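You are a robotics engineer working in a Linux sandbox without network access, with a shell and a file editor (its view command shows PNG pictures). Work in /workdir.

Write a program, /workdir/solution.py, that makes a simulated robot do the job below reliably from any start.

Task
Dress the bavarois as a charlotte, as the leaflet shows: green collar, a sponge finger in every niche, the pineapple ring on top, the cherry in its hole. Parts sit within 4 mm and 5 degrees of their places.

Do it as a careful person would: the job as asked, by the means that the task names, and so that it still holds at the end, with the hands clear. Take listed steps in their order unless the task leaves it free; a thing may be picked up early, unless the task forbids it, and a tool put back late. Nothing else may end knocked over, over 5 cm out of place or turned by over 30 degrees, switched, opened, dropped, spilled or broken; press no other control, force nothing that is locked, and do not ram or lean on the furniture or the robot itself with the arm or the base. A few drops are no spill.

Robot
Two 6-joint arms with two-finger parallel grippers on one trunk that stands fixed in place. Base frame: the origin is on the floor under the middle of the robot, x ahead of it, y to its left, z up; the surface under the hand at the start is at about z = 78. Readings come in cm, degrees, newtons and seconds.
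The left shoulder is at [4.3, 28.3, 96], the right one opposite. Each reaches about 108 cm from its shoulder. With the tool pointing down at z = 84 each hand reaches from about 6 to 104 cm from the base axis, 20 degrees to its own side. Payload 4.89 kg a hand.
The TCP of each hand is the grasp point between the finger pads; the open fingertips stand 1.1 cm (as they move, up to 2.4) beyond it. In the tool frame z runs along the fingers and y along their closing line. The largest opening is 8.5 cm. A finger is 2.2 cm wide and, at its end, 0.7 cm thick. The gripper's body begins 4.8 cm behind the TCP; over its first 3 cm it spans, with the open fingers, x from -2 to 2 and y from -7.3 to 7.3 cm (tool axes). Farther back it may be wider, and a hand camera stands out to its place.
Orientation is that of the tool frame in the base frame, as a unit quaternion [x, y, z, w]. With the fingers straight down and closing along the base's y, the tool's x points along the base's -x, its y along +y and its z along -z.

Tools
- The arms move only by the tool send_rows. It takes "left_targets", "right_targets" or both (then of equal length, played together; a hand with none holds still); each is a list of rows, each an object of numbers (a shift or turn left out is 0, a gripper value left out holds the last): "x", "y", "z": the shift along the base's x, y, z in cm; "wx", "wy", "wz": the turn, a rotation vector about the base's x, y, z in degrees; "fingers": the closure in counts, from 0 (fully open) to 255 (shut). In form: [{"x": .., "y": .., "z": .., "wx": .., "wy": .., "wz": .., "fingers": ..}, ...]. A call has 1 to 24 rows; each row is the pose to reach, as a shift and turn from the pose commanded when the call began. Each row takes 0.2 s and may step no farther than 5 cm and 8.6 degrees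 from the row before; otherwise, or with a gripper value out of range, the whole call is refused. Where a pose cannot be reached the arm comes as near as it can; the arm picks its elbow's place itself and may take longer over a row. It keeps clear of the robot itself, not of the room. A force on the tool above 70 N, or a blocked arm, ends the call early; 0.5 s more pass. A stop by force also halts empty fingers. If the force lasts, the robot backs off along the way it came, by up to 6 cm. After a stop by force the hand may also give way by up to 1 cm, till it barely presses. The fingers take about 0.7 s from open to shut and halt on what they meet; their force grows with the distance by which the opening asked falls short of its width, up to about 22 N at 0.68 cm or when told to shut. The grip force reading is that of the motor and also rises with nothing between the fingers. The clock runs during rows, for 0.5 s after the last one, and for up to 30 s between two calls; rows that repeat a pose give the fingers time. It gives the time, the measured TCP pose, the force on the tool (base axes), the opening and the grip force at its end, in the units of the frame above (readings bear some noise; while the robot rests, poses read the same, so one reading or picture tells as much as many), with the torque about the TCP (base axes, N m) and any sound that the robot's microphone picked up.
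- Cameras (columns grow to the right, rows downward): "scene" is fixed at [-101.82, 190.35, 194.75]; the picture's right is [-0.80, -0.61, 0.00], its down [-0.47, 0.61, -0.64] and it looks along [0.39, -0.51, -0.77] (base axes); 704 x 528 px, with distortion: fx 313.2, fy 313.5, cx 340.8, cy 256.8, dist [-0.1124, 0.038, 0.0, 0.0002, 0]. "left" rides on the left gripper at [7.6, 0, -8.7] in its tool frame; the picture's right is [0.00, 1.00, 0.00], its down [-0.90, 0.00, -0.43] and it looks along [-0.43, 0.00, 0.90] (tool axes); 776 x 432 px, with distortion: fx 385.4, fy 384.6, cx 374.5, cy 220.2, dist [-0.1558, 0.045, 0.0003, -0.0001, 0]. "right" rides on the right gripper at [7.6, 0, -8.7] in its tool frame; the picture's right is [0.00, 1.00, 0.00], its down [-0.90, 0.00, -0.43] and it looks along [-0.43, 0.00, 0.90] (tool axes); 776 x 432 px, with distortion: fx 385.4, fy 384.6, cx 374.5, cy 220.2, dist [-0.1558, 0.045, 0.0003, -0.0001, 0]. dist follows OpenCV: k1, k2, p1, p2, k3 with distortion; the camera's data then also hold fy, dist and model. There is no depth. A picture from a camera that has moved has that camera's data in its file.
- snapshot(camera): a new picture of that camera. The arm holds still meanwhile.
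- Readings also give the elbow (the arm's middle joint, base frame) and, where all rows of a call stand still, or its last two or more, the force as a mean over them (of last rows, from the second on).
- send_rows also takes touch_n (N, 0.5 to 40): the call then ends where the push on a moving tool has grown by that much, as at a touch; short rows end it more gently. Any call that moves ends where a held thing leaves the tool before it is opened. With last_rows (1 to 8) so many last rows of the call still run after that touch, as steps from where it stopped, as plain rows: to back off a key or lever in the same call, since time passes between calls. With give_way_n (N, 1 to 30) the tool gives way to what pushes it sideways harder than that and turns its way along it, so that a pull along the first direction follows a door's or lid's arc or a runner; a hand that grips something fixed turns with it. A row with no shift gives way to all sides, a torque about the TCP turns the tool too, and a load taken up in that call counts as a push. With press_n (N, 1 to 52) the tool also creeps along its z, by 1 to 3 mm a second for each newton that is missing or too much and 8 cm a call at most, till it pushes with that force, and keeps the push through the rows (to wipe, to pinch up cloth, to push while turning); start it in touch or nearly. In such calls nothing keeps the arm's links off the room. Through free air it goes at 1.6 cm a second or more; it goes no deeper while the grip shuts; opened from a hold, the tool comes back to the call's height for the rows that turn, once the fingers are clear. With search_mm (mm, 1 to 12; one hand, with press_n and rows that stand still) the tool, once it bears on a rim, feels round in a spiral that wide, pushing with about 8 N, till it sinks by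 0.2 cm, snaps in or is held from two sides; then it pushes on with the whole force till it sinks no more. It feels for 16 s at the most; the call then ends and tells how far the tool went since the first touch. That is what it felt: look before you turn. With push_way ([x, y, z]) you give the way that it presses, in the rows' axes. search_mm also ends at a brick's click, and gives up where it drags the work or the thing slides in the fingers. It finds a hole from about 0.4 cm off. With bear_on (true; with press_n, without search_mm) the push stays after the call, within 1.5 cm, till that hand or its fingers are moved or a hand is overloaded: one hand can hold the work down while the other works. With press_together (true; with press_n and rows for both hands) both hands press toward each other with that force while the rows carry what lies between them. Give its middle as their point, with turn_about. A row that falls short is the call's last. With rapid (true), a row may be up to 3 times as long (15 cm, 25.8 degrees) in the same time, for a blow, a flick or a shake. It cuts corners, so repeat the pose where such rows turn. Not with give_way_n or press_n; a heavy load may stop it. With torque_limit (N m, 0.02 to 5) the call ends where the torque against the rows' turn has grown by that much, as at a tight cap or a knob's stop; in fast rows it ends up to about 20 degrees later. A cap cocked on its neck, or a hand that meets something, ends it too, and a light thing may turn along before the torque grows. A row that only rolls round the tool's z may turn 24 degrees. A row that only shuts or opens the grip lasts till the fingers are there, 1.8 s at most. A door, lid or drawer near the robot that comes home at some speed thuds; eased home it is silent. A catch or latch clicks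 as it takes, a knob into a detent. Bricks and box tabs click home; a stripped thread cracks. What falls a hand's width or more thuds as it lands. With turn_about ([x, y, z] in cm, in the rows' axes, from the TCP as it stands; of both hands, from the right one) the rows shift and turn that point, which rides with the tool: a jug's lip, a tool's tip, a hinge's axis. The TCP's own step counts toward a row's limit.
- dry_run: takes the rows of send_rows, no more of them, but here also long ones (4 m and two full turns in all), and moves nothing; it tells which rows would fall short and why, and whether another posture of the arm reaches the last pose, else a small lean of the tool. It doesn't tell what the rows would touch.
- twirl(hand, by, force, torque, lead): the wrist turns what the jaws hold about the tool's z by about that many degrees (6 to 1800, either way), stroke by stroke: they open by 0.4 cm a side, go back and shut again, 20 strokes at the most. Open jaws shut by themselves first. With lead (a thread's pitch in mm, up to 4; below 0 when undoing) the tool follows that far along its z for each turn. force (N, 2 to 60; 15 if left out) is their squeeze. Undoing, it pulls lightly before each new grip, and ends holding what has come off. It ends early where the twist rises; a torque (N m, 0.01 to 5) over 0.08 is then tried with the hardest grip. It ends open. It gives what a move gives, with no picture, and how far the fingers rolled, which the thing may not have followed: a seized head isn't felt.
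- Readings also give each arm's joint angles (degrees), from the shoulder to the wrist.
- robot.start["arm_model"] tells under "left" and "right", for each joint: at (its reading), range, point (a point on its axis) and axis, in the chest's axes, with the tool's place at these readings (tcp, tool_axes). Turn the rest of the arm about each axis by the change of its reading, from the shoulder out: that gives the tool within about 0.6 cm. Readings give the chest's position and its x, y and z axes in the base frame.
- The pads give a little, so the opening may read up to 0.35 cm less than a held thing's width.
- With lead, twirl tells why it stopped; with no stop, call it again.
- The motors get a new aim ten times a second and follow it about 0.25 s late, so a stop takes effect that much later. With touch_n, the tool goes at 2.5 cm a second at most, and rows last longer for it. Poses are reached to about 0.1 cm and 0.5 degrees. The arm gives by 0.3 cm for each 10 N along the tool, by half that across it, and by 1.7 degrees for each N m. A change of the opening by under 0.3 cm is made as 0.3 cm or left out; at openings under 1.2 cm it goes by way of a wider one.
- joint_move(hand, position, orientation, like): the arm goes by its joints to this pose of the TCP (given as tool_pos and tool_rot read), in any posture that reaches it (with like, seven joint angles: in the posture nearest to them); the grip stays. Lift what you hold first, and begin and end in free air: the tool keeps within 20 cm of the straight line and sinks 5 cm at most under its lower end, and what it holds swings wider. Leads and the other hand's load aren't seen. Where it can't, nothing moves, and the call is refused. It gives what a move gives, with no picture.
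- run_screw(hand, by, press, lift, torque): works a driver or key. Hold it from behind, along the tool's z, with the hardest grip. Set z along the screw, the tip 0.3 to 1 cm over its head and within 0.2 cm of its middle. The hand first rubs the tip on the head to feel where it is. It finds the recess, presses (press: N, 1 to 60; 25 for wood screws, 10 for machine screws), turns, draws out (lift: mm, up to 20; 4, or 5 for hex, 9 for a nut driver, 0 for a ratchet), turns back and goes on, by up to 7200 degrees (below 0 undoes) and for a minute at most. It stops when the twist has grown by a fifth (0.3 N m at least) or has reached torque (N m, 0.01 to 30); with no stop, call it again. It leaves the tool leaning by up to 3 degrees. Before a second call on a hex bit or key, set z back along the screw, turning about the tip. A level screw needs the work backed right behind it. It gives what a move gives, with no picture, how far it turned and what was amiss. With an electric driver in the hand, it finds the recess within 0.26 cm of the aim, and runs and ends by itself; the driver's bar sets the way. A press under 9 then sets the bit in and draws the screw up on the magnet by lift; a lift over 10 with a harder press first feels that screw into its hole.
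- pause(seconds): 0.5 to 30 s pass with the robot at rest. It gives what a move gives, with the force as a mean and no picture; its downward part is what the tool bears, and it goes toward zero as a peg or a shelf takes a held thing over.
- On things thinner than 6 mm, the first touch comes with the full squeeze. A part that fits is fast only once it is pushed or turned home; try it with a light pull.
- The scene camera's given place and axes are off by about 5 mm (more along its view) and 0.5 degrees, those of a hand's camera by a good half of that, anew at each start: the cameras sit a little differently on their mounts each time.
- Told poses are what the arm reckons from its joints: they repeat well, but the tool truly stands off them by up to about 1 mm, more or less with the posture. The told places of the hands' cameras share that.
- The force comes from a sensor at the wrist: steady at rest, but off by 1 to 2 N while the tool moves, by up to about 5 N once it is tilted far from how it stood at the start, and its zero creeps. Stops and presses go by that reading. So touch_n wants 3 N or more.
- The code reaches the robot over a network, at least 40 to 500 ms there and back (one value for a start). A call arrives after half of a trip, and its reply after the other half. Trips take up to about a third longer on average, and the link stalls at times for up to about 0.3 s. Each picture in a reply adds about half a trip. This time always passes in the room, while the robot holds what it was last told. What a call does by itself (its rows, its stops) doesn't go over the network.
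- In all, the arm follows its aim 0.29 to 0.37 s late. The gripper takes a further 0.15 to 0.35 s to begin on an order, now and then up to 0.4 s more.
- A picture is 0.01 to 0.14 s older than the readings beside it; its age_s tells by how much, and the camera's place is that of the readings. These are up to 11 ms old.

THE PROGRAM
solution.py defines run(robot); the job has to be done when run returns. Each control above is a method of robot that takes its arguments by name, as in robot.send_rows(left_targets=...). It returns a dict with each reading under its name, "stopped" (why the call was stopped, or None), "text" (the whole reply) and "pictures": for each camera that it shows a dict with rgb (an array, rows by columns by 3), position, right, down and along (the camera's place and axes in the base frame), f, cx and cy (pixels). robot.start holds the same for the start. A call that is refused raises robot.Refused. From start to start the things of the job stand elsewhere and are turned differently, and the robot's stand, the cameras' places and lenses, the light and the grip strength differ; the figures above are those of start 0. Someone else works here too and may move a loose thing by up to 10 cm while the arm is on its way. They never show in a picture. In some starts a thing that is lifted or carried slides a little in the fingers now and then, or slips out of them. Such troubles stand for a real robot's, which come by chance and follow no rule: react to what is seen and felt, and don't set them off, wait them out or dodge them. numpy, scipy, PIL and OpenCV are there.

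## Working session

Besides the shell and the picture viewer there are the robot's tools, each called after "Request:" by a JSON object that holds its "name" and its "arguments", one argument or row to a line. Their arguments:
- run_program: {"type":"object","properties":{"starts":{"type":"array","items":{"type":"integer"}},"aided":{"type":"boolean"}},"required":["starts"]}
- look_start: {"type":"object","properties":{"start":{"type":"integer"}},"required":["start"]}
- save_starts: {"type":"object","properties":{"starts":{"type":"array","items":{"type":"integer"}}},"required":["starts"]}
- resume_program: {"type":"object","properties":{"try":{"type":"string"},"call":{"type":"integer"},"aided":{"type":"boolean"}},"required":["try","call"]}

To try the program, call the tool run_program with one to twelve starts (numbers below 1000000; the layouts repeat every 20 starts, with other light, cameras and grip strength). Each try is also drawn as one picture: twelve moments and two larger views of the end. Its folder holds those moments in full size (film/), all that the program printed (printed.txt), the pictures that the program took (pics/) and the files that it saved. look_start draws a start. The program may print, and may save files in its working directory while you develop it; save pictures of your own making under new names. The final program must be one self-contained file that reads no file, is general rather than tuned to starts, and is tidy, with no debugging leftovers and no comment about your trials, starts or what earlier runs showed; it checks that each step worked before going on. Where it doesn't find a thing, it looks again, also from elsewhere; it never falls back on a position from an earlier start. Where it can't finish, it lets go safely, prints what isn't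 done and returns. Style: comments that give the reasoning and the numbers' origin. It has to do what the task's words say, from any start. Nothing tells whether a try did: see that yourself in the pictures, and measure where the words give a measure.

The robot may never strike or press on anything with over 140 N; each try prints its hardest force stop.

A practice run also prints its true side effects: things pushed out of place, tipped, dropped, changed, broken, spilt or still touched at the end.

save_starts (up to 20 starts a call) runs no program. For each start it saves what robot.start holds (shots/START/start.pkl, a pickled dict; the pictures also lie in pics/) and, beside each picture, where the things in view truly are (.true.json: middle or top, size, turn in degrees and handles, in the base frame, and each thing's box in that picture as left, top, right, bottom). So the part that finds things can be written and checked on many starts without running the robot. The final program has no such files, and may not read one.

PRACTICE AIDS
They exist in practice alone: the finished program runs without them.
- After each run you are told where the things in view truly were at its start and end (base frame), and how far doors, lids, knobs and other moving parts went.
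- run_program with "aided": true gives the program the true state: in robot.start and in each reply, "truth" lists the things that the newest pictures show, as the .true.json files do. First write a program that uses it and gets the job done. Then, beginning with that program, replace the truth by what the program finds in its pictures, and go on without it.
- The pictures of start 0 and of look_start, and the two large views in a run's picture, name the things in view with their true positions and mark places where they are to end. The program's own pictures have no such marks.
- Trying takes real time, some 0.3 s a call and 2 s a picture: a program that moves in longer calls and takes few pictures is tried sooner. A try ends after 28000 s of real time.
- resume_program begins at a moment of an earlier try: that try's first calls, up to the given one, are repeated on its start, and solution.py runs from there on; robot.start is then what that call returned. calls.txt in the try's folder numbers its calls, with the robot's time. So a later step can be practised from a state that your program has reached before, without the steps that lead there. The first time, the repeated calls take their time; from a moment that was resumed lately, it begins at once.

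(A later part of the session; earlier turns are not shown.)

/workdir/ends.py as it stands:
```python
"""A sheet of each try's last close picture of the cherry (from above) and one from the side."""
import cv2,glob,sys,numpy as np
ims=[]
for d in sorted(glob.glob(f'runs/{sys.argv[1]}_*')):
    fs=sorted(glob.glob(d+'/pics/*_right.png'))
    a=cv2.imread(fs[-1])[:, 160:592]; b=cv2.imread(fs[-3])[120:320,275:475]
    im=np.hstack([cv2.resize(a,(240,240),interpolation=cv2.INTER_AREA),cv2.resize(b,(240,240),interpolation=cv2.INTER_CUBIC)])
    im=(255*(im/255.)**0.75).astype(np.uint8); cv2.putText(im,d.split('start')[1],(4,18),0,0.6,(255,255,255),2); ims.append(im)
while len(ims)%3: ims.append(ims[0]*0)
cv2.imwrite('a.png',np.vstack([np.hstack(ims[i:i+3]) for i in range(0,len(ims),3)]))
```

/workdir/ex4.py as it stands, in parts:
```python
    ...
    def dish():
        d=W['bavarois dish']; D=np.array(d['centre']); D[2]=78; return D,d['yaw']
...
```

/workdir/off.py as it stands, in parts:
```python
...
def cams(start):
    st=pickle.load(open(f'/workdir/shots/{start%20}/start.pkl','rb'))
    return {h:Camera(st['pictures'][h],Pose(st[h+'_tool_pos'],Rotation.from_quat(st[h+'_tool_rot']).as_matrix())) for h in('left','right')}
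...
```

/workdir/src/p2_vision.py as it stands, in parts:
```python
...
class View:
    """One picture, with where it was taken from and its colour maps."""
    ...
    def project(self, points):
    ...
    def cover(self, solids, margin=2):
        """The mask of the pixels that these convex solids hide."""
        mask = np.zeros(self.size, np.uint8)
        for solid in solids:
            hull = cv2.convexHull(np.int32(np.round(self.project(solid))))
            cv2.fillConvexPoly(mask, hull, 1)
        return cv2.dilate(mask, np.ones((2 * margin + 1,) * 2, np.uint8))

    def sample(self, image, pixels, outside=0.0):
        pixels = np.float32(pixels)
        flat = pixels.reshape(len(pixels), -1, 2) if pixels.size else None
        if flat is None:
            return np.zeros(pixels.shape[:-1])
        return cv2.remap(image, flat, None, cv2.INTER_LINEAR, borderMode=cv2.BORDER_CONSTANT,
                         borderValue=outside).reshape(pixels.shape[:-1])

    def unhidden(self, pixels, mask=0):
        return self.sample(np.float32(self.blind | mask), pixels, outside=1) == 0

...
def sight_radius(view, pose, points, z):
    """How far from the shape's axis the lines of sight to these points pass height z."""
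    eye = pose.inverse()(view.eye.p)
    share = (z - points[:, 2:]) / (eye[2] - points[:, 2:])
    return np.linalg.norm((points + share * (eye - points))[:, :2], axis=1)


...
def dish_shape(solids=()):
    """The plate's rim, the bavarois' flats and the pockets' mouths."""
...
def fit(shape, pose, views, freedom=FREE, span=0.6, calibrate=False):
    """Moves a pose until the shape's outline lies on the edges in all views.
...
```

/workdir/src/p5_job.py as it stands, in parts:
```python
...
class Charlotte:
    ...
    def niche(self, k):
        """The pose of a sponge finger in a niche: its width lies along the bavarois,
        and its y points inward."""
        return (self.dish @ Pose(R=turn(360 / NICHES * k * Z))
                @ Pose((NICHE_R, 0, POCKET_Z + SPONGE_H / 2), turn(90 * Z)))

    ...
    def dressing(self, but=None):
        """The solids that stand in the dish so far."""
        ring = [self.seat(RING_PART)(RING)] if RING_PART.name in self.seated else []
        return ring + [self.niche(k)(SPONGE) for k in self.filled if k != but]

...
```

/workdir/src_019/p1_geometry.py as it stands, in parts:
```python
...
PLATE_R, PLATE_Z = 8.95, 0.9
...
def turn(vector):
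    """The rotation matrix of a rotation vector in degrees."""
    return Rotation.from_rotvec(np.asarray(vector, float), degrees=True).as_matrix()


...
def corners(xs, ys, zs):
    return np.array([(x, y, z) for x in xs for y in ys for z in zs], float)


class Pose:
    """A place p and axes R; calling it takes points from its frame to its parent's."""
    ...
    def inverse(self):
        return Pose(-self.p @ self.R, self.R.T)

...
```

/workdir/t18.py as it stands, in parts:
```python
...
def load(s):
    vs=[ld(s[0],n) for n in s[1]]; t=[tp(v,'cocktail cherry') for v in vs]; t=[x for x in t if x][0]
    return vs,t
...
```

View /workdir/a.png

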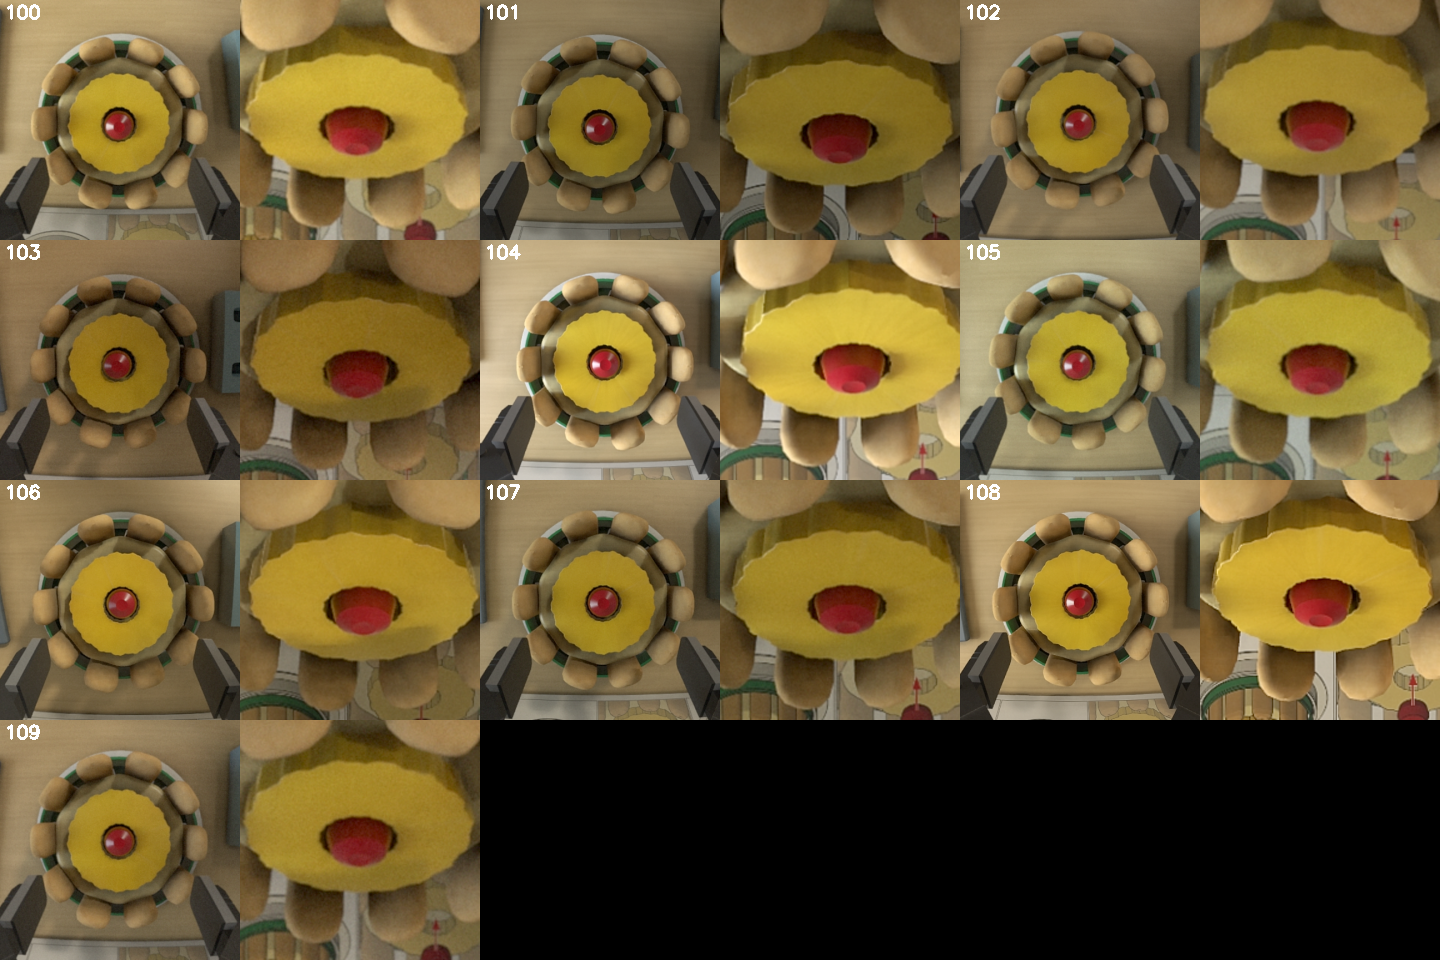

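Request:
{"name": "run_program", "arguments": {
  "starts": [110,111,112,113,114,115,116,117,118,119]
}}

```text
start 110: the program ran to its end; ended at 917 s after 448 calls; force stops 0; side effects: none; picture: runs/022_start110/film.png
truly, at the start (base frame, cm): bavarois dish middle [68.0, 4.9, 81.4], turned -92.0 degrees; sponge finger middle [61.7, 36.7, 83.0], turned -90.0 degrees; sponge finger middle [61.7, 32.1, 83.0], turned -90.0 degrees; sponge finger middle [61.7, 27.5, 83.0], turned -90.0 degrees; sponge finger middle [61.7, 22.9, 83.0], turned -90.0 degrees; sponge finger middle [61.7, 18.3, 83.0], turned -90.0 degrees; sponge finger middle [67.3, 36.7, 83.0], turned -90.0 degrees; sponge finger middle [67.3, 32.1, 83.0], turned -90.0 degrees; sponge finger middle [67.3, 27.5, 83.0], turned -90.0 degrees; sponge finger middle [67.3, 22.9, 83.0], turned -90.0 degrees; sponge finger middle [67.3, 18.3, 83.0], turned -90.0 degrees; green collar middle [56.8, -32.8, 79.9], turned 67.0 degrees; pineapple ring middle [73.9, -14.1, 79.3], turned -76.0 degrees; cocktail cherry middle [55.6, -11.1, 80.0], turned -130.0 degrees; biscuit holder middle [64.5, 27.5, 79.5], turned -90.0 degrees; garnish board middle [63.3, -24.4, 78.5], turned -92.0 degrees
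truly, at the end (base frame, cm): bavarois dish middle [68.0, 5.0, 81.4], turned -92.0 degrees; sponge finger middle [71.3, 0.2, 83.1], turned -146.0 degrees; sponge finger middle [73.5, 6.6, 83.1], turned -74.0 degrees; sponge finger middle [64.8, 9.8, 83.1], turned -146.0 degrees; sponge finger middle [62.4, 3.4, 83.1], turned -73.0 degrees; sponge finger middle [64.5, 0.4, 83.1], turned -38.0 degrees; sponge finger middle [67.9, -0.8, 83.1], turned -2.0 degrees; sponge finger middle [73.5, 3.1, 83.1], turned -110.0 degrees; sponge finger middle [71.5, 9.6, 83.1], turned -38.0 degrees; sponge finger middle [68.2, 10.8, 83.1], turned -2.0 degrees; sponge finger middle [62.6, 7.0, 83.1], turned -110.0 degrees; green collar middle [68.0, 4.9, 81.9], turned 67.0 degrees; pineapple ring middle [67.9, 5.0, 85.5], turned -60.0 degrees; cocktail cherry middle [68.0, 4.9, 85.9], turned -131.0 degrees; biscuit holder middle [64.5, 27.5, 79.5], turned -90.0 degrees; garnish board middle [63.3, -24.4, 78.5], turned -92.0 degrees
truly, parts that move: blender speed dial turns from 0 (shut) to 135 (open) degrees: 0 at the start, 0 to 0 on the way, 0 at the end; kitchen scale tare button slides from 0 (shut) to 2 (open) mm: -0 at the start, -0 to -0 on the way, -0 at the end
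All parts are on the charlotte.

start 111: the program ran to its end; ended at 774 s after 445 calls; force stops 0; side effects: none; picture: runs/022_start111/film.png
truly, at the start (base frame, cm): bavarois dish middle [63.7, -16.2, 81.4], turned -81.0 degrees; sponge finger middle [56.1, 16.6, 83.0], turned -87.0 degrees; sponge finger middle [56.4, 12.0, 83.0], turned -87.0 degrees; sponge finger middle [56.6, 7.4, 83.0], turned -87.0 degrees; sponge finger middle [56.9, 2.8, 83.0], turned -87.0 degrees; sponge finger middle [57.1, -1.7, 83.0], turned -87.0 degrees; sponge finger middle [61.7, 16.9, 83.0], turned -87.0 degrees; sponge finger middle [62.0, 12.3, 83.0], turned -87.0 degrees; sponge finger middle [62.2, 7.7, 83.0], turned -87.0 degrees; sponge finger middle [62.5, 3.2, 83.0], turned -87.0 degrees; sponge finger middle [62.7, -1.4, 83.0], turned -87.0 degrees; green collar middle [64.2, -52.3, 80.1], turned 107.0 degrees; pineapple ring middle [55.4, -33.5, 79.6], turned 169.0 degrees; cocktail cherry middle [48.1, -17.2, 79.0], turned 50.0 degrees; biscuit holder middle [59.4, 7.6, 79.5], turned -87.0 degrees; leaflet middle [85.5, -16.5, 91.3], turned -90.0 degrees
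truly, at the end (base frame, cm): bavarois dish middle [63.7, -16.1, 81.4], turned -81.0 degrees; sponge finger middle [62.7, -10.4, 83.1], turned -171.0 degrees; sponge finger middle [58.0, -15.2, 83.1], turned -99.0 degrees; sponge finger middle [61.1, -21.2, 83.1], turned -27.0 degrees; sponge finger middle [67.9, -20.1, 83.1], turned -135.0 degrees; sponge finger middle [64.8, -21.8, 83.1], turned -171.0 degrees; sponge finger middle [68.8, -13.6, 83.1], turned -63.0 degrees; sponge finger middle [66.3, -10.9, 83.1], turned -27.0 degrees; sponge finger middle [59.5, -12.1, 83.1], turned -135.0 degrees; sponge finger middle [58.5, -18.8, 83.1], turned -63.0 degrees; sponge finger middle [69.5, -17.0, 83.1], turned -99.0 degrees; green collar middle [63.7, -16.2, 81.9], turned 106.0 degrees; pineapple ring middle [63.8, -16.1, 85.5], turned 167.0 degrees; garnish board middle [59.1, -44.9, 78.5], turned -100.0 degrees; freezer door middle [66.8, 65.8, 126.5], turned to 0.0 degrees (shut 0.0, open 112.0)
truly, parts that move: freezer door turns from 0 (shut) to 112 (open) degrees: 0 at the start, 0 to 0 on the way, 0 at the end; kitchen scale tare button slides from 0 (shut) to 2 (open) mm: -0 at the start, -0 to -0 on the way, -0 at the end; blender speed dial turns from 0 (shut) to 135 (open) degrees: 0 at the start, 0 to 0 on the way, 0 at the end
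All parts are on the charlotte.

start 112: the program ran to its end; ended at 793 s after 457 calls; force stops 0; side effects: none; picture: runs/022_start112/film.png
truly, at the start (base frame, cm): bavarois dish middle [62.2, -10.0, 81.4], turned -88.0 degrees; sponge finger middle [56.7, 21.7, 83.0], turned -90.0 degrees; sponge finger middle [56.7, 17.1, 83.0], turned -90.0 degrees; sponge finger middle [56.7, 12.5, 83.0], turned -90.0 degrees; sponge finger middle [56.7, 7.9, 83.0], turned -90.0 degrees; sponge finger middle [56.7, 3.3, 83.0], turned -90.0 degrees; sponge finger middle [62.3, 21.7, 83.0], turned -90.0 degrees; sponge finger middle [62.3, 17.1, 83.0], turned -90.0 degrees; sponge finger middle [62.3, 12.5, 83.0], turned -90.0 degrees; sponge finger middle [62.3, 7.9, 83.0], turned -90.0 degrees; sponge finger middle [62.3, 3.3, 83.0], turned -90.0 degrees; green collar middle [65.5, -54.2, 79.8], turned -178.0 degrees; pineapple ring middle [67.3, -38.8, 79.6], turned -21.0 degrees; cocktail cherry middle [48.8, -8.1, 79.0], turned -101.0 degrees; biscuit holder middle [59.5, 12.5, 79.5], turned -90.0 degrees; kitchen scale tare button middle [75.4, 16.5, 79.9], slid to -0.0 (shut 0.0, open 0.2)
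truly, at the end (base frame, cm): bavarois dish middle [62.2, -9.9, 81.4], turned -88.0 degrees; sponge finger middle [67.7, -11.5, 83.1], turned -105.0 degrees; sponge finger middle [65.5, -5.1, 83.1], turned -34.0 degrees; sponge finger middle [58.7, -5.4, 83.1], turned -142.0 degrees; sponge finger middle [56.9, -12.0, 83.1], turned -69.0 degrees; sponge finger middle [58.9, -14.7, 83.1], turned -33.0 degrees; sponge finger middle [62.6, -15.7, 83.1], turned -178.0 degrees; sponge finger middle [65.8, -14.5, 83.1], turned -142.0 degrees; sponge finger middle [67.8, -8.0, 83.1], turned -69.0 degrees; sponge finger middle [62.1, -4.2, 83.1], turned -178.0 degrees; sponge finger middle [56.6, -8.4, 83.1], turned -105.0 degrees; green collar middle [62.2, -9.9, 81.9], turned -178.0 degrees; pineapple ring middle [62.2, -10.0, 85.5], turned -20.0 degrees; cocktail cherry middle [62.2, -9.9, 85.9], turned -100.0 degrees; garnish board middle [61.0, -40.0, 78.5], turned -88.0 degrees; biscuit holder middle [59.5, 12.5, 79.5], turned -90.0 degrees
truly, parts that move: kitchen scale tare button slides from 0 (shut) to 2 (open) mm: -0 at the start, -0 to -0 on the way, -0 at the end; blender speed dial turns from 0 (shut) to 135 (open) degrees: 0 at the start, 0 to 0 on the way, 0 at the end; pulse button slides from 0 (shut) to 3 (open) mm: -0 at the start, -0 to -0 on the way, -0 at the end
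All parts are on the charlotte.

start 113: the program ran to its end; ended at 785 s after 439 calls; force stops 0; side effects: none; picture: runs/022_start113/film.png
truly, at the start (base frame, cm): bavarois dish middle [66.1, -10.5, 81.4], turned -85.0 degrees; sponge finger middle [61.7, 21.7, 83.0], turned -90.0 degrees; sponge finger middle [61.7, 17.1, 83.0], turned -90.0 degrees; sponge finger middle [61.7, 12.5, 83.0], turned -90.0 degrees; sponge finger middle [61.7, 7.9, 83.0], turned -90.0 degrees; sponge finger middle [61.7, 3.3, 83.0], turned -90.0 degrees; sponge finger middle [67.3, 21.7, 83.0], turned -90.0 degrees; sponge finger middle [67.3, 17.1, 83.0], turned -90.0 degrees; sponge finger middle [67.3, 12.5, 83.0], turned -90.0 degrees; sponge finger middle [67.3, 7.9, 83.0], turned -90.0 degrees; sponge finger middle [67.3, 3.3, 83.0], turned -90.0 degrees; green collar middle [59.9, -45.1, 80.1], turned -128.0 degrees; pineapple ring middle [72.3, -27.3, 79.3], turned 105.0 degrees; cocktail cherry middle [51.8, -7.1, 79.0], turned -125.0 degrees; biscuit holder middle [64.5, 12.5, 79.5], turned -90.0 degrees; garnish board middle [62.9, -38.2, 78.5], turned -87.0 degrees
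truly, at the end (base frame, cm): bavarois dish middle [66.1, -10.5, 81.4], turned -85.0 degrees; sponge finger middle [71.7, -11.7, 83.1], turned -103.0 degrees; sponge finger middle [69.1, -5.6, 83.1], turned -31.0 degrees; sponge finger middle [62.3, -6.0, 83.1], turned -139.0 degrees; sponge finger middle [60.7, -12.9, 83.1], turned -67.0 degrees; sponge finger middle [63.1, -15.4, 83.1], turned -31.0 degrees; sponge finger middle [66.5, -16.3, 83.1], turned -175.0 degrees; sponge finger middle [69.9, -14.8, 83.1], turned -139.0 degrees; sponge finger middle [71.4, -8.3, 83.1], turned -67.0 degrees; sponge finger middle [65.6, -4.7, 83.1], turned -175.0 degrees; sponge finger middle [60.4, -9.1, 83.1], turned -103.0 degrees; green collar middle [66.1, -10.5, 81.9], turned -129.0 degrees; pineapple ring middle [66.1, -10.5, 85.5], turned 120.0 degrees; cocktail cherry middle [66.1, -10.5, 85.9], turned -125.0 degrees; garnish board middle [62.9, -38.2, 78.5], turned -87.0 degrees
truly, parts that move: kitchen scale tare button slides from 0 (shut) to 2 (open) mm: -0 at the start, -0 to -0 on the way, -0 at the end
All parts are on the charlotte.

start 114: the program ran to its end; ended at 970 s after 563 calls; force stops 0; side effects: none; picture: runs/022_start114/film.png
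truly, at the start (base frame, cm): bavarois dish middle [65.9, -12.5, 81.4], turned -92.0 degrees; sponge finger middle [61.8, 23.1, 83.0], turned -91.0 degrees; sponge finger middle [61.7, 18.5, 83.0], turned -91.0 degrees; sponge finger middle [61.6, 13.9, 83.0], turned -91.0 degrees; sponge finger middle [61.5, 9.3, 83.0], turned -91.0 degrees; sponge finger middle [61.3, 4.7, 83.0], turned -91.0 degrees; sponge finger middle [67.4, 23.0, 83.0], turned -91.0 degrees; sponge finger middle [67.3, 18.4, 83.0], turned -91.0 degrees; sponge finger middle [67.2, 13.8, 83.0], turned -91.0 degrees; sponge finger middle [67.1, 9.2, 83.0], turned -91.0 degrees; sponge finger middle [66.9, 4.6, 83.0], turned -91.0 degrees; green collar middle [69.1, -43.5, 80.1], turned 166.0 degrees; pineapple ring middle [66.3, -29.1, 79.6], turned -84.0 degrees; cocktail cherry middle [51.8, -36.0, 79.0], turned 71.0 degrees; garnish board middle [63.7, -38.2, 78.5], turned -84.0 degrees; biscuit holder middle [64.4, 13.9, 79.5], turned -91.0 degrees
truly, at the end (base frame, cm): bavarois dish middle [65.9, -12.2, 81.4], turned -92.0 degrees; sponge finger middle [71.4, -14.1, 83.1], turned -111.0 degrees; sponge finger middle [69.5, -7.7, 83.1], turned -38.0 degrees; sponge finger middle [62.7, -7.4, 83.1], turned -146.0 degrees; sponge finger middle [60.3, -13.9, 83.1], turned -74.0 degrees; sponge finger middle [62.3, -16.8, 83.1], turned -38.0 degrees; sponge finger middle [65.7, -17.9, 83.1], turned -2.0 degrees; sponge finger middle [69.2, -16.9, 83.1], turned -146.0 degrees; sponge finger middle [71.5, -10.6, 83.1], turned -74.0 degrees; sponge finger middle [66.1, -6.4, 83.1], turned -2.0 degrees; sponge finger middle [60.5, -10.2, 83.1], turned -110.0 degrees; green collar middle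 [66.0, -12.3, 81.9], turned 165.0 degrees; pineapple ring middle [65.9, -12.3, 85.5], turned -83.0 degrees; cocktail cherry middle [65.9, -12.2, 85.9], turned 63.0 degrees; garnish board middle [63.7, -38.2, 78.5], turned -84.0 degrees
truly, parts that move: kitchen scale tare button slides from 0 (shut) to 2 (open) mm: -0 at the start, -0 to -0 on the way, -0 at the end
All parts are on the charlotte.

start 115: the program ran to its end; ended at 1110 s after 625 calls; force stops 0; side effects: none; picture: runs/022_start115/film.png
truly, at the start (base frame, cm): bavarois dish middle [69.3, -17.7, 81.4], turned -91.0 degrees; sponge finger middle [62.5, 16.2, 83.0], turned -95.0 degrees; sponge finger middle [62.0, 11.6, 83.0], turned -95.0 degrees; sponge finger middle [61.6, 7.1, 83.0], turned -95.0 degrees; sponge finger middle [61.2, 2.5, 83.0], turned -95.0 degrees; sponge finger middle [60.8, -2.1, 83.0], turned -95.0 degrees; sponge finger middle [68.1, 15.7, 83.0], turned -95.0 degrees; sponge finger middle [67.6, 11.1, 83.0], turned -95.0 degrees; sponge finger middle [67.2, 6.5, 83.0], turned -95.0 degrees; sponge finger middle [66.8, 2.0, 83.0], turned -95.0 degrees; sponge finger middle [66.3, -2.6, 83.0], turned -95.0 degrees; green collar middle [66.1, -58.5, 80.0], turned 80.0 degrees; pineapple ring middle [74.0, -36.0, 79.6], turned 12.0 degrees; cocktail cherry middle [52.8, -45.9, 79.0], turned -84.0 degrees; biscuit holder middle [64.4, 6.8, 79.5], turned -95.0 degrees; kitchen scale tare button middle [80.4, 11.5, 79.9], slid to -0.0 (shut 0.0, open 0.2)
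truly, at the end (base frame, cm): bavarois dish middle [69.3, -17.5, 81.4], turned -91.0 degrees; sponge finger middle [63.8, -15.5, 83.1], turned -109.0 degrees; sponge finger middle [65.8, -22.1, 83.1], turned -38.0 degrees; sponge finger middle [74.9, -16.0, 83.1], turned -73.0 degrees; sponge finger middle [72.6, -22.2, 83.1], turned -146.0 degrees; sponge finger middle [69.2, -23.3, 83.1], turned -2.0 degrees; sponge finger middle [69.5, -11.6, 83.1], turned -1.0 degrees; sponge finger middle [66.0, -12.8, 83.1], turned -145.0 degrees; sponge finger middle [63.7, -19.3, 83.1], turned -74.0 degrees; sponge finger middle [72.9, -12.9, 83.1], turned -38.0 degrees; sponge finger middle [74.7, -19.4, 83.1], turned -109.0 degrees; green collar middle [69.4, -17.5, 81.9], turned 80.0 degrees; pineapple ring middle [69.3, -17.4, 85.5], turned 13.0 degrees; garnish board middle [65.6, -44.0, 78.5], turned -90.0 degrees
truly, parts that move: kitchen scale tare button slides from 0 (shut) to 2 (open) mm: -0 at the start, -0 to -0 on the way, -0 at the end; blender speed dial turns from 0 (shut) to 135 (open) degrees: 0 at the start, 0 to 0 on the way, 0 at the end
sponge finger 2: the sponge finger does not stand in its niche
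sponge finger 2: something is in the way above the seat
sponge finger 2: something is in the way above the seat
sponge finger 2: something is in the way above the seat
Not done: sponge finger 2, sponge finger 7, sponge finger 8.

start 116: the program ran to its end; ended at 928 s after 437 calls; force stops 0; side effects: none; picture: runs/022_start116/film.png
truly, at the start (base frame, cm): bavarois dish middle [72.9, -0.2, 81.4], turned -86.0 degrees; sponge finger middle [66.7, 31.7, 83.0], turned -90.0 degrees; sponge finger middle [66.7, 27.1, 83.0], turned -90.0 degrees; sponge finger middle [66.7, 22.5, 83.0], turned -90.0 degrees; sponge finger middle [66.7, 17.9, 83.0], turned -90.0 degrees; sponge finger middle [66.7, 13.3, 83.0], turned -90.0 degrees; sponge finger middle [72.3, 31.7, 83.0], turned -90.0 degrees; sponge finger middle [72.3, 27.1, 83.0], turned -90.0 degrees; sponge finger middle [72.3, 22.5, 83.0], turned -90.0 degrees; sponge finger middle [72.3, 17.9, 83.0], turned -90.0 degrees; sponge finger middle [72.3, 13.3, 83.0], turned -90.0 degrees; green collar middle [62.2, -40.6, 79.8], turned -35.0 degrees; pineapple ring middle [72.9, -18.0, 79.6], turned -58.0 degrees; cocktail cherry middle [57.8, -27.6, 79.0], turned -150.0 degrees; biscuit holder middle [69.5, 22.5, 79.5], turned -90.0 degrees; garnish board middle [67.5, -27.7, 78.5], turned -84.0 degrees
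truly, at the end (base frame, cm): bavarois dish middle [72.9, 0.0, 81.4], turned -86.0 degrees; sponge finger middle [78.6, -1.4, 83.1], turned -103.0 degrees; sponge finger middle [75.8, 4.9, 83.1], turned -32.0 degrees; sponge finger middle [69.1, 4.4, 83.1], turned -140.0 degrees; sponge finger middle [67.5, -2.3, 83.1], turned -68.0 degrees; sponge finger middle [69.8, -4.9, 83.1], turned -32.0 degrees; sponge finger middle [73.4, -5.8, 83.1], turned -176.0 degrees; sponge finger middle [76.6, -4.4, 83.1], turned -140.0 degrees; sponge finger middle [78.2, 2.1, 83.1], turned -67.0 degrees; sponge finger middle [72.5, 5.7, 83.1], turned -176.0 degrees; sponge finger middle [67.1, 1.4, 83.1], turned -104.0 degrees; green collar middle [72.9, 0.0, 81.9], turned -36.0 degrees; pineapple ring middle [72.9, 0.0, 85.5], turned -58.0 degrees; cocktail cherry middle [72.9, 0.0, 85.9], turned -152.0 degrees; garnish board middle [67.5, -27.7, 78.5], turned -84.0 degrees; biscuit holder middle [69.5, 22.5, 79.5], turned -90.0 degrees
truly, parts that move: blender speed dial turns from 0 (shut) to 135 (open) degrees: 0 at the start, 0 to 0 on the way, 0 at the end; kitchen scale tare button slides from 0 (shut) to 2 (open) mm: -0 at the start, -0 to -0 on the way, -0 at the end; pulse button slides from 0 (shut) to 3 (open) mm: -0 at the start, -0 to -0 on the way, -0 at the end
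All parts are on the charlotte.

start 117: the program ran to its end; ended at 839 s after 447 calls; force stops 0; side effects: none; picture: runs/022_start117/film.png
truly, at the start (base frame, cm): bavarois dish middle [71.0, -4.7, 81.4], turned -90.0 degrees; sponge finger middle [68.1, 28.2, 83.0], turned -100.0 degrees; sponge finger middle [67.3, 23.7, 83.0], turned -100.0 degrees; sponge finger middle [66.6, 19.2, 83.0], turned -100.0 degrees; sponge finger middle [65.8, 14.6, 83.0], turned -100.0 degrees; sponge finger middle [65.0, 10.1, 83.0], turned -100.0 degrees; sponge finger middle [73.6, 27.3, 83.0], turned -100.0 degrees; sponge finger middle [72.9, 22.8, 83.0], turned -100.0 degrees; sponge finger middle [72.1, 18.2, 83.0], turned -100.0 degrees; sponge finger middle [71.3, 13.7, 83.0], turned -100.0 degrees; sponge finger middle [70.6, 9.1, 83.0], turned -100.0 degrees; green collar middle [70.8, -43.0, 80.0], turned -39.0 degrees; pineapple ring middle [80.1, -20.8, 79.3], turned -4.0 degrees; cocktail cherry middle [57.1, -30.4, 79.0], turned -129.0 degrees; garnish board middle [69.5, -30.6, 78.5], turned -94.0 degrees; biscuit holder middle [69.3, 18.7, 79.5], turned -100.0 degrees
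truly, at the end (base frame, cm): bavarois dish middle [71.0, -4.4, 81.4], turned -91.0 degrees; sponge finger middle [74.4, -9.1, 83.1], turned -145.0 degrees; sponge finger middle [76.6, -2.8, 83.1], turned -72.0 degrees; sponge finger middle [71.0, 1.5, 83.1], turned 0.0 degrees; sponge finger middle [65.6, -6.2, 83.1], turned -73.0 degrees; sponge finger middle [67.5, -9.1, 83.1], turned -37.0 degrees; sponge finger middle [70.9, -10.3, 83.1], turned -1.0 degrees; sponge finger middle [76.4, -6.3, 83.1], turned -108.0 degrees; sponge finger middle [74.4, 0.2, 83.1], turned -36.0 degrees; sponge finger middle [67.7, 0.2, 83.1], turned -144.0 degrees; sponge finger middle [65.5, -2.5, 83.1], turned -109.0 degrees; green collar middle [71.0, -4.4, 81.9], turned -40.0 degrees; pineapple ring middle [71.0, -4.5, 85.5], turned 11.0 degrees; cocktail cherry middle [71.1, -4.4, 85.9], turned -129.0 degrees; garnish board middle [69.5, -30.6, 78.5], turned -94.0 degrees
truly, parts that move: kitchen scale tare button slides from 0 (shut) to 2 (open) mm: -0 at the start, -0 to -0 on the way, -0 at the end; blender speed dial turns from 0 (shut) to 135 (open) degrees: 0 at the start, 0 to 0 on the way, 0 at the end
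All parts are on the charlotte.

start 118: the program ran to its end; ended at 813 s after 442 calls; force stops 0; side effects: none; picture: runs/022_start118/film.png
truly, at the start (base frame, cm): bavarois dish middle [73.2, -1.8, 81.4], turned -92.0 degrees; sponge finger middle [67.0, 30.9, 83.0], turned -93.0 degrees; sponge finger middle [66.7, 26.3, 83.0], turned -93.0 degrees; sponge finger middle [66.5, 21.7, 83.0], turned -93.0 degrees; sponge finger middle [66.3, 17.1, 83.0], turned -93.0 degrees; sponge finger middle [66.1, 12.6, 83.0], turned -93.0 degrees; sponge finger middle [72.6, 30.7, 83.0], turned -93.0 degrees; sponge finger middle [72.3, 26.1, 83.0], turned -93.0 degrees; sponge finger middle [72.1, 21.5, 83.0], turned -93.0 degrees; sponge finger middle [71.9, 16.9, 83.0], turned -93.0 degrees; sponge finger middle [71.6, 12.3, 83.0], turned -93.0 degrees; green collar middle [69.3, -41.2, 80.1], turned 51.0 degrees; pineapple ring middle [75.5, -18.7, 79.6], turned 18.0 degrees; cocktail cherry middle [79.4, -26.5, 79.0], turned -20.0 degrees; biscuit holder middle [69.3, 21.6, 79.5], turned -93.0 degrees; garnish board middle [69.0, -27.5, 78.5], turned -90.0 degrees
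truly, at the end (base frame, cm): bavarois dish middle [73.3, -1.7, 81.4], turned -92.0 degrees; sponge finger middle [78.7, -3.6, 83.1], turned -109.0 degrees; sponge finger middle [76.8, 2.8, 83.1], turned -37.0 degrees; sponge finger middle [70.1, 3.0, 83.1], turned -146.0 degrees; sponge finger middle [67.6, -3.4, 83.1], turned -73.0 degrees; sponge finger middle [69.8, -6.3, 83.1], turned -37.0 degrees; sponge finger middle [73.0, -7.5, 83.1], turned -1.0 degrees; sponge finger middle [76.6, -6.5, 83.1], turned -146.0 degrees; sponge finger middle [78.9, 0.0, 83.1], turned -72.0 degrees; sponge finger middle [73.4, 4.0, 83.1], turned 0.0 degrees; sponge finger middle [67.8, 0.3, 83.1], turned -110.0 degrees; green collar middle [73.3, -1.8, 81.9], turned 51.0 degrees; pineapple ring middle [73.3, -1.7, 85.5], turned 17.0 degrees; garnish board middle [69.0, -27.5, 78.5], turned -90.0 degrees; biscuit holder middle [69.3, 21.6, 79.5], turned -93.0 degrees
truly, parts that move: blender speed dial turns from 0 (shut) to 135 (open) degrees: 0 at the start, 0 to 0 on the way, 0 at the end; kitchen scale tare button slides from 0 (shut) to 2 (open) mm: -0 at the start, -0 to -0 on the way, -0 at the end
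All parts are on the charlotte.

start 119: the program ran to its end; ended at 835 s after 446 calls; force stops 0; side effects: none; picture: runs/022_start119/film.png
truly, at the start (base frame, cm): bavarois dish middle [59.6, -5.6, 81.4], turned -86.0 degrees; sponge finger middle [51.7, 26.7, 83.0], turned -90.0 degrees; sponge finger middle [51.7, 22.1, 83.0], turned -90.0 degrees; sponge finger middle [51.7, 17.5, 83.0], turned -90.0 degrees; sponge finger middle [51.7, 12.9, 83.0], turned -90.0 degrees; sponge finger middle [51.7, 8.3, 83.0], turned -90.0 degrees; sponge finger middle [57.3, 26.7, 83.0], turned -90.0 degrees; sponge finger middle [57.3, 22.1, 83.0], turned -90.0 degrees; sponge finger middle [57.3, 17.5, 83.0], turned -90.0 degrees; sponge finger middle [57.3, 12.9, 83.0], turned -90.0 degrees; sponge finger middle [57.3, 8.3, 83.0], turned -90.0 degrees; green collar middle [56.9, -40.8, 80.1], turned 71.0 degrees; pineapple ring middle [44.0, -18.0, 79.3], turned 94.0 degrees; cocktail cherry middle [41.3, -31.5, 79.0], turned 70.0 degrees; leaflet middle [80.5, -6.5, 91.3], turned -90.0 degrees; biscuit holder middle [54.5, 17.5, 79.5], turned -90.0 degrees
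truly, at the end (base frame, cm): bavarois dish middle [59.6, -5.3, 81.4], turned -86.0 degrees; sponge finger middle [63.4, -9.7, 83.1], turned -140.0 degrees; sponge finger middle [65.1, -3.2, 83.1], turned -68.0 degrees; sponge finger middle [56.0, -0.9, 83.1], turned -140.0 degrees; sponge finger middle [54.3, -7.5, 83.1], turned -68.0 degrees; sponge finger middle [56.6, -10.2, 83.1], turned -33.0 degrees; sponge finger middle [60.1, -11.0, 83.1], turned -176.0 degrees; sponge finger middle [65.1, -6.7, 83.1], turned -104.0 degrees; sponge finger middle [62.6, -0.4, 83.1], turned -32.0 degrees; sponge finger middle [59.2, 0.4, 83.1], turned -176.0 degrees; sponge finger middle [53.8, -3.9, 83.1], turned -104.0 degrees; green collar middle [59.6, -5.3, 81.9], turned 70.0 degrees; pineapple ring middle [59.5, -5.3, 85.5], turned 95.0 degrees; cocktail cherry middle [59.5, -5.3, 85.9], turned 69.0 degrees; garnish board middle [54.0, -32.5, 78.5], turned -90.0 degrees; biscuit holder middle [54.5, 17.5, 79.5], turned -90.0 degrees
truly, parts that move: blender speed dial turns from 0 (shut) to 135 (open) degrees: 0 at the start, 0 to 0 on the way, 0 at the end; kitchen scale tare button slides from 0 (shut) to 2 (open) mm: -0 at the start, -0 to -0 on the way, -0 at the end
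All parts are on the charlotte.
```

```bash
cd /workdir && cat runs/022_start115/printed.txt; ls runs/022_start115/pics/*.png | xargs -n1 basename | tr '\n' ' '; cat runs/022_start115/pics/000_right.json | head -c 700; sed -n 1,400p runs/022_start115/calls.txt | grep -vE "send_rows$|snapshot$|pause$" | head
```

```text
sponge finger 2: the sponge finger does not stand in its niche
sponge finger 2: something is in the way above the seat
sponge finger 2: something is in the way above the seat
sponge finger 2: something is in the way above the seat
Not done: sponge finger 2, sponge finger 7, sponge finger 8.
000_left.png 000_right.png 000_scene.png 005_left.png 010_right.png 014_right.png 018_right.png 021_right.png 027_left.png 031_left.png 034_left.png 039_left.png 043_left.png 047_left.png 053_right.png 056_right.png 060_right.png 065_right.png 069_right.png 072_right.png 076_right.png 079_right.png 083_right.png 086_right.png 089_right.png 096_right.png 109_right.png 113_right.png 116_right.png 120_right.png 124_right.png 129_right.png 131_right.png 165_right.png 176_right.png 180_right.png 183_right.png 186_right.png 191_right.png 200_right.png 203_right.png 210_right.png 213_right.png 222_right.png 225_right.png 232_right.png 235_right.png 238_right.png 242_right.png 247_right.png 250_right.png 253_right.png 265_right.png 280_right.png 284_right.png 287_right.png 295_right.png 311_right.png 314_right.png 317_right.png 328_right.png 342_right.png 346_right.png 349_right.png 357_right.png 360_right.png 367_right.png 371_right.png 374_right.png 377_right.png 382_right.png 389_right.png 392_right.png 399_right.png 402_right.png 409_right.png 412_right.png 419_right.png 423_left.png 426_left.png 430_left.png 438_left.png 441_left.png 451_left.png 455_left.png 463_left.png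 466_left.png 472_left.png 475_left.png 486_left.png 489_left.png 495_left.png 499_left.png 503_left.png 506_left.png 510_left.png 517_left.png 520_left.png 527_left.png 531_right.png 534_right.png 538_right.png 545_right.png 549_right.png 555_right.png 558_right.png 561_right.png 564_right.png 567_right.png 570_right.png 573_right.png 576_right.png 581_left.png 585_right.png 588_right.png 591_right.png 594_right.png 597_right.png 600_right.png 604_right.png 608_right.png 613_right.png 617_right.png 621_right.png 625_right.png 627_right.png 642_right.png 653_right.png 656_right.png 659_right.png 662_right.png 665_right.png 669_right.png 672_right.png 675_right.png 680_right.png {"position": [53.02, -32.16, 123.29], "right": [-0.0002, 1.0, 0.001], "down": [0.9029, -0.0003, 0.4297], "along": [0.4297, 0.001, -0.9029], "f": 385.4, "cx": 374.5, "cy": 220.2, "fy": 384.6, "dist": [-0.1558, 0.045, 0.0003, -0.0001, 0], "model": "radial", "age_s": 0.03}
```

```bash
cd /workdir && python ends.py 022
```

```text
(no output)
```

View /workdir/a.png

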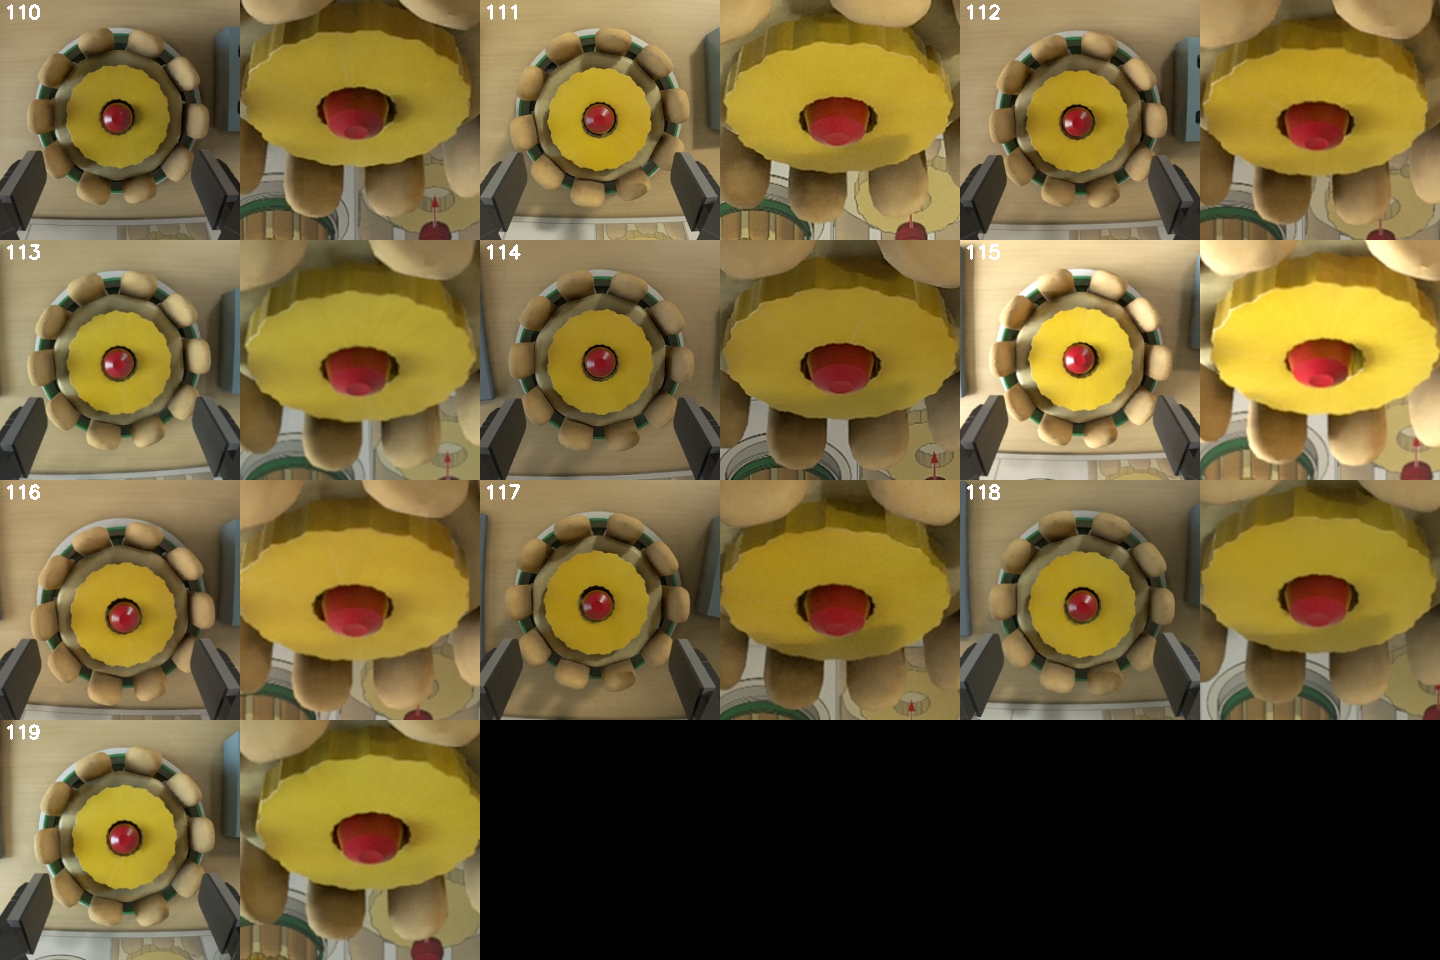

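```bash
cd /workdir && python - <<'E'
import cv2,numpy as np
ims=[cv2.imread(f'runs/022_start115/pics/{n}_right.png') for n in (232,235,238,242)]
for im in ims: print((im>=250).mean((0,1)).round(3))
cv2.imwrite('a.png',np.vstack([np.hstack(ims[:2]),np.hstack(ims[2:])]))
E
```

```text
[0.008 0.042 0.089]
[0.016 0.025 0.114]
[0.036 0.056 0.135]
[0.016 0.03  0.12 ]
```

View /workdir/a.png

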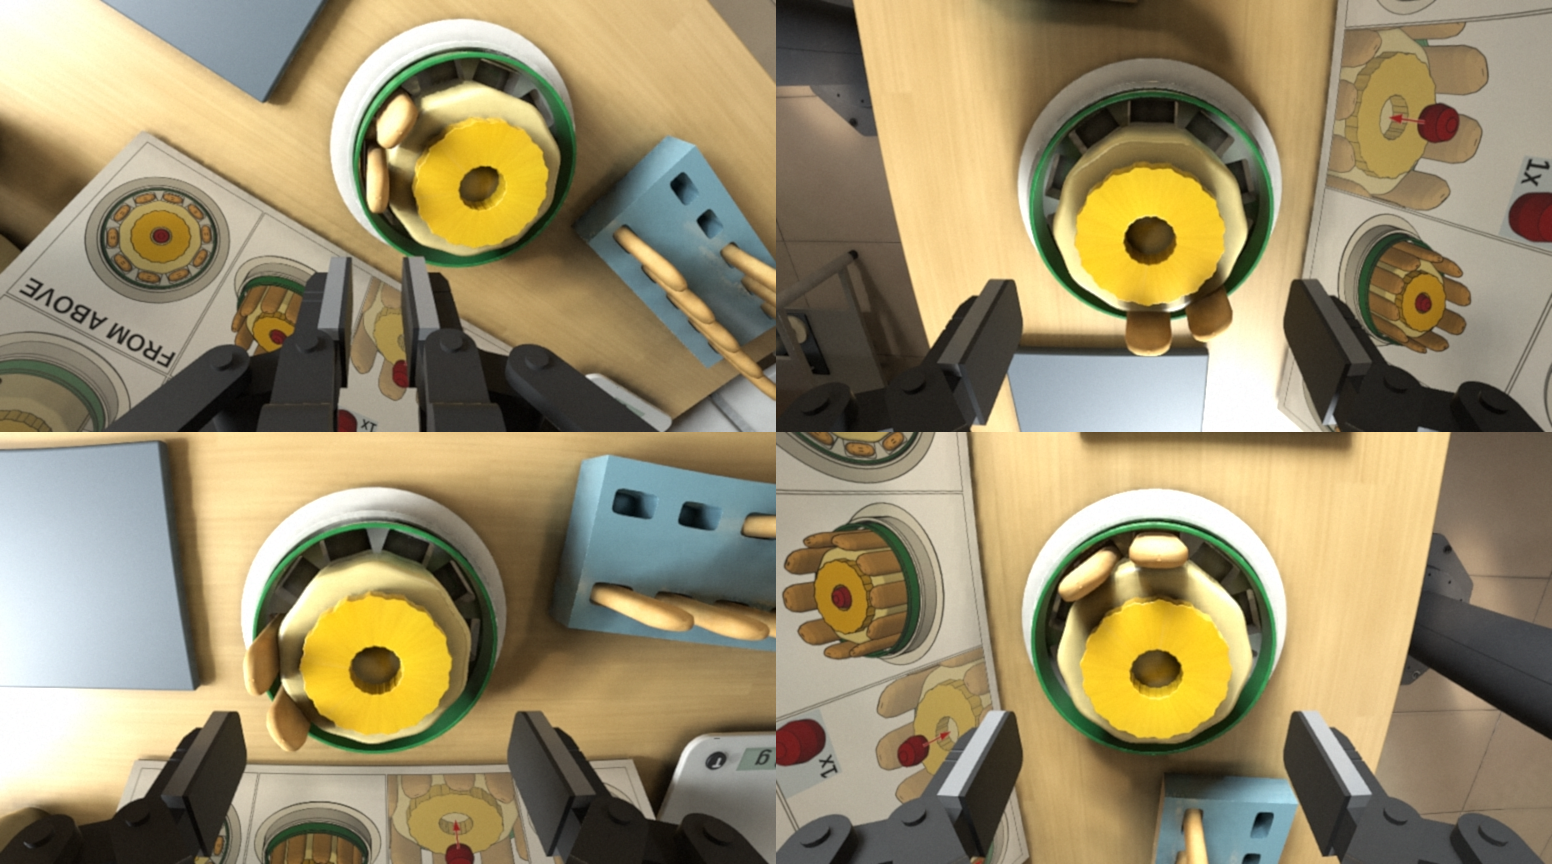

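```bash
cd /workdir && cat > t45.py <<'E'
from off import *
import json
exec(open('/workdir/src/p4_hand.py').read()); exec(open('/workdir/src/p5_job.py').read())
def lu(run,name,C,opening=8.5):
    p=json.load(open(f'runs/{run}/pics/{name}.json')); p['rgb']=cv2.imread(f'runs/{run}/pics/{name}.png')[:,:,::-1].copy()
    v=View(p,C,opening); v.rgb=p['rgb']; return v
if __name__=='__main__':
    C=cams(115)['right']
    for n in ('010','014','018','053','056','060'): lu('022_start115',n+'_right',C)
    J=Charlotte.__new__(Charlotte); J.seated={'collar','pineapple ring'}; J.filled={0,1}
    for n,o in ((232,1.7),(235,8.5),(238,8.5),(242,8.5)):
        v=lu('022_start115',f'{n}_right',C,o); J.dish=Pose((69.3,-17.6,78),turn(-91*Z))
        J.dish=fit(dish_shape(J.dressing()),J.dish,[v],(0.5,0.5,0.001,0.001,0.001,0.7)).pose
        for k in (0,1):
            points=J.niche(k)(corners(np.linspace(-0.7,0.7,5),(0,),np.linspace(2.1,3.6,6))); px=v.project(points)
            behind=sight_radius(v,J.dish,J.dish.inverse()(points),PLATE_Z); keep=v.unhidden(px,v.cover(J.dressing(k),0))&(behind<PLATE_R-.2)
            R=v.sample(np.float32(v.rgb[...,0]),px)[keep]; a=v.sample(v.a,px)[keep]
            if keep.any(): print(n,k,keep.sum(),'median a',np.median(a).round(3),'clipped',(R>247).mean().round(2),'a of unclipped',np.median(a[R<=247]).round(3) if (R<=247).any() else None)
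E
python t45.py
```

```text
232 0 30 median a -0.022 clipped 0.9 a of unclipped 0.161
232 1 30 median a 0.048 clipped 0.97 a of unclipped 0.085
238 0 20 median a 0.364 clipped 0.0 a of unclipped 0.364
242 0 30 median a -0.02 clipped 0.97 a of unclipped 0.148
242 1 30 median a -0.034 clipped 1.0 a of unclipped None
```

Request:
{"name": "save_starts", "arguments": {
  "starts": [200,201,202,203,204,205,206,207,208,209,210,211,212,213,214,215,216,217,218,219]
}}

```text
shots/200: start.pkl, pics/000_scene.true.json, pics/000_right.true.json, pics/000_left.true.json
shots/201: start.pkl, pics/000_scene.true.json, pics/000_right.true.json, pics/000_left.true.json
shots/202: start.pkl, pics/000_scene.true.json, pics/000_right.true.json, pics/000_left.true.json
shots/203: start.pkl, pics/000_scene.true.json, pics/000_right.true.json, pics/000_left.true.json
shots/204: start.pkl, pics/000_scene.true.json, pics/000_right.true.json, pics/000_left.true.json
shots/205: start.pkl, pics/000_scene.true.json, pics/000_right.true.json, pics/000_left.true.json
shots/206: start.pkl, pics/000_scene.true.json, pics/000_right.true.json, pics/000_left.true.json
shots/207: start.pkl, pics/000_scene.true.json, pics/000_right.true.json, pics/000_left.true.json
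shots/208: start.pkl, pics/000_scene.true.json, pics/000_right.true.json, pics/000_left.true.json
shots/209: start.pkl, pics/000_scene.true.json, pics/000_right.true.json, pics/000_left.true.json
shots/210: start.pkl, pics/000_scene.true.json, pics/000_right.true.json, pics/000_left.true.json
shots/211: start.pkl, pics/000_scene.true.json, pics/000_right.true.json, pics/000_left.true.json
shots/212: start.pkl, pics/000_scene.true.json, pics/000_right.true.json, pics/000_left.true.json
shots/213: start.pkl, pics/000_scene.true.json, pics/000_right.true.json, pics/000_left.true.json
shots/214: start.pkl, pics/000_scene.true.json, pics/000_right.true.json, pics/000_left.true.json
shots/215: start.pkl, pics/000_scene.true.json, pics/000_right.true.json, pics/000_left.true.json
shots/216: start.pkl, pics/000_scene.true.json, pics/000_right.true.json, pics/000_left.true.json
shots/217: start.pkl, pics/000_scene.true.json, pics/000_right.true.json, pics/000_left.true.json
shots/218: start.pkl, pics/000_scene.true.json, pics/000_right.true.json, pics/000_left.true.json
shots/219: start.pkl, pics/000_scene.true.json, pics/000_right.true.json, pics/000_left.true.json
```

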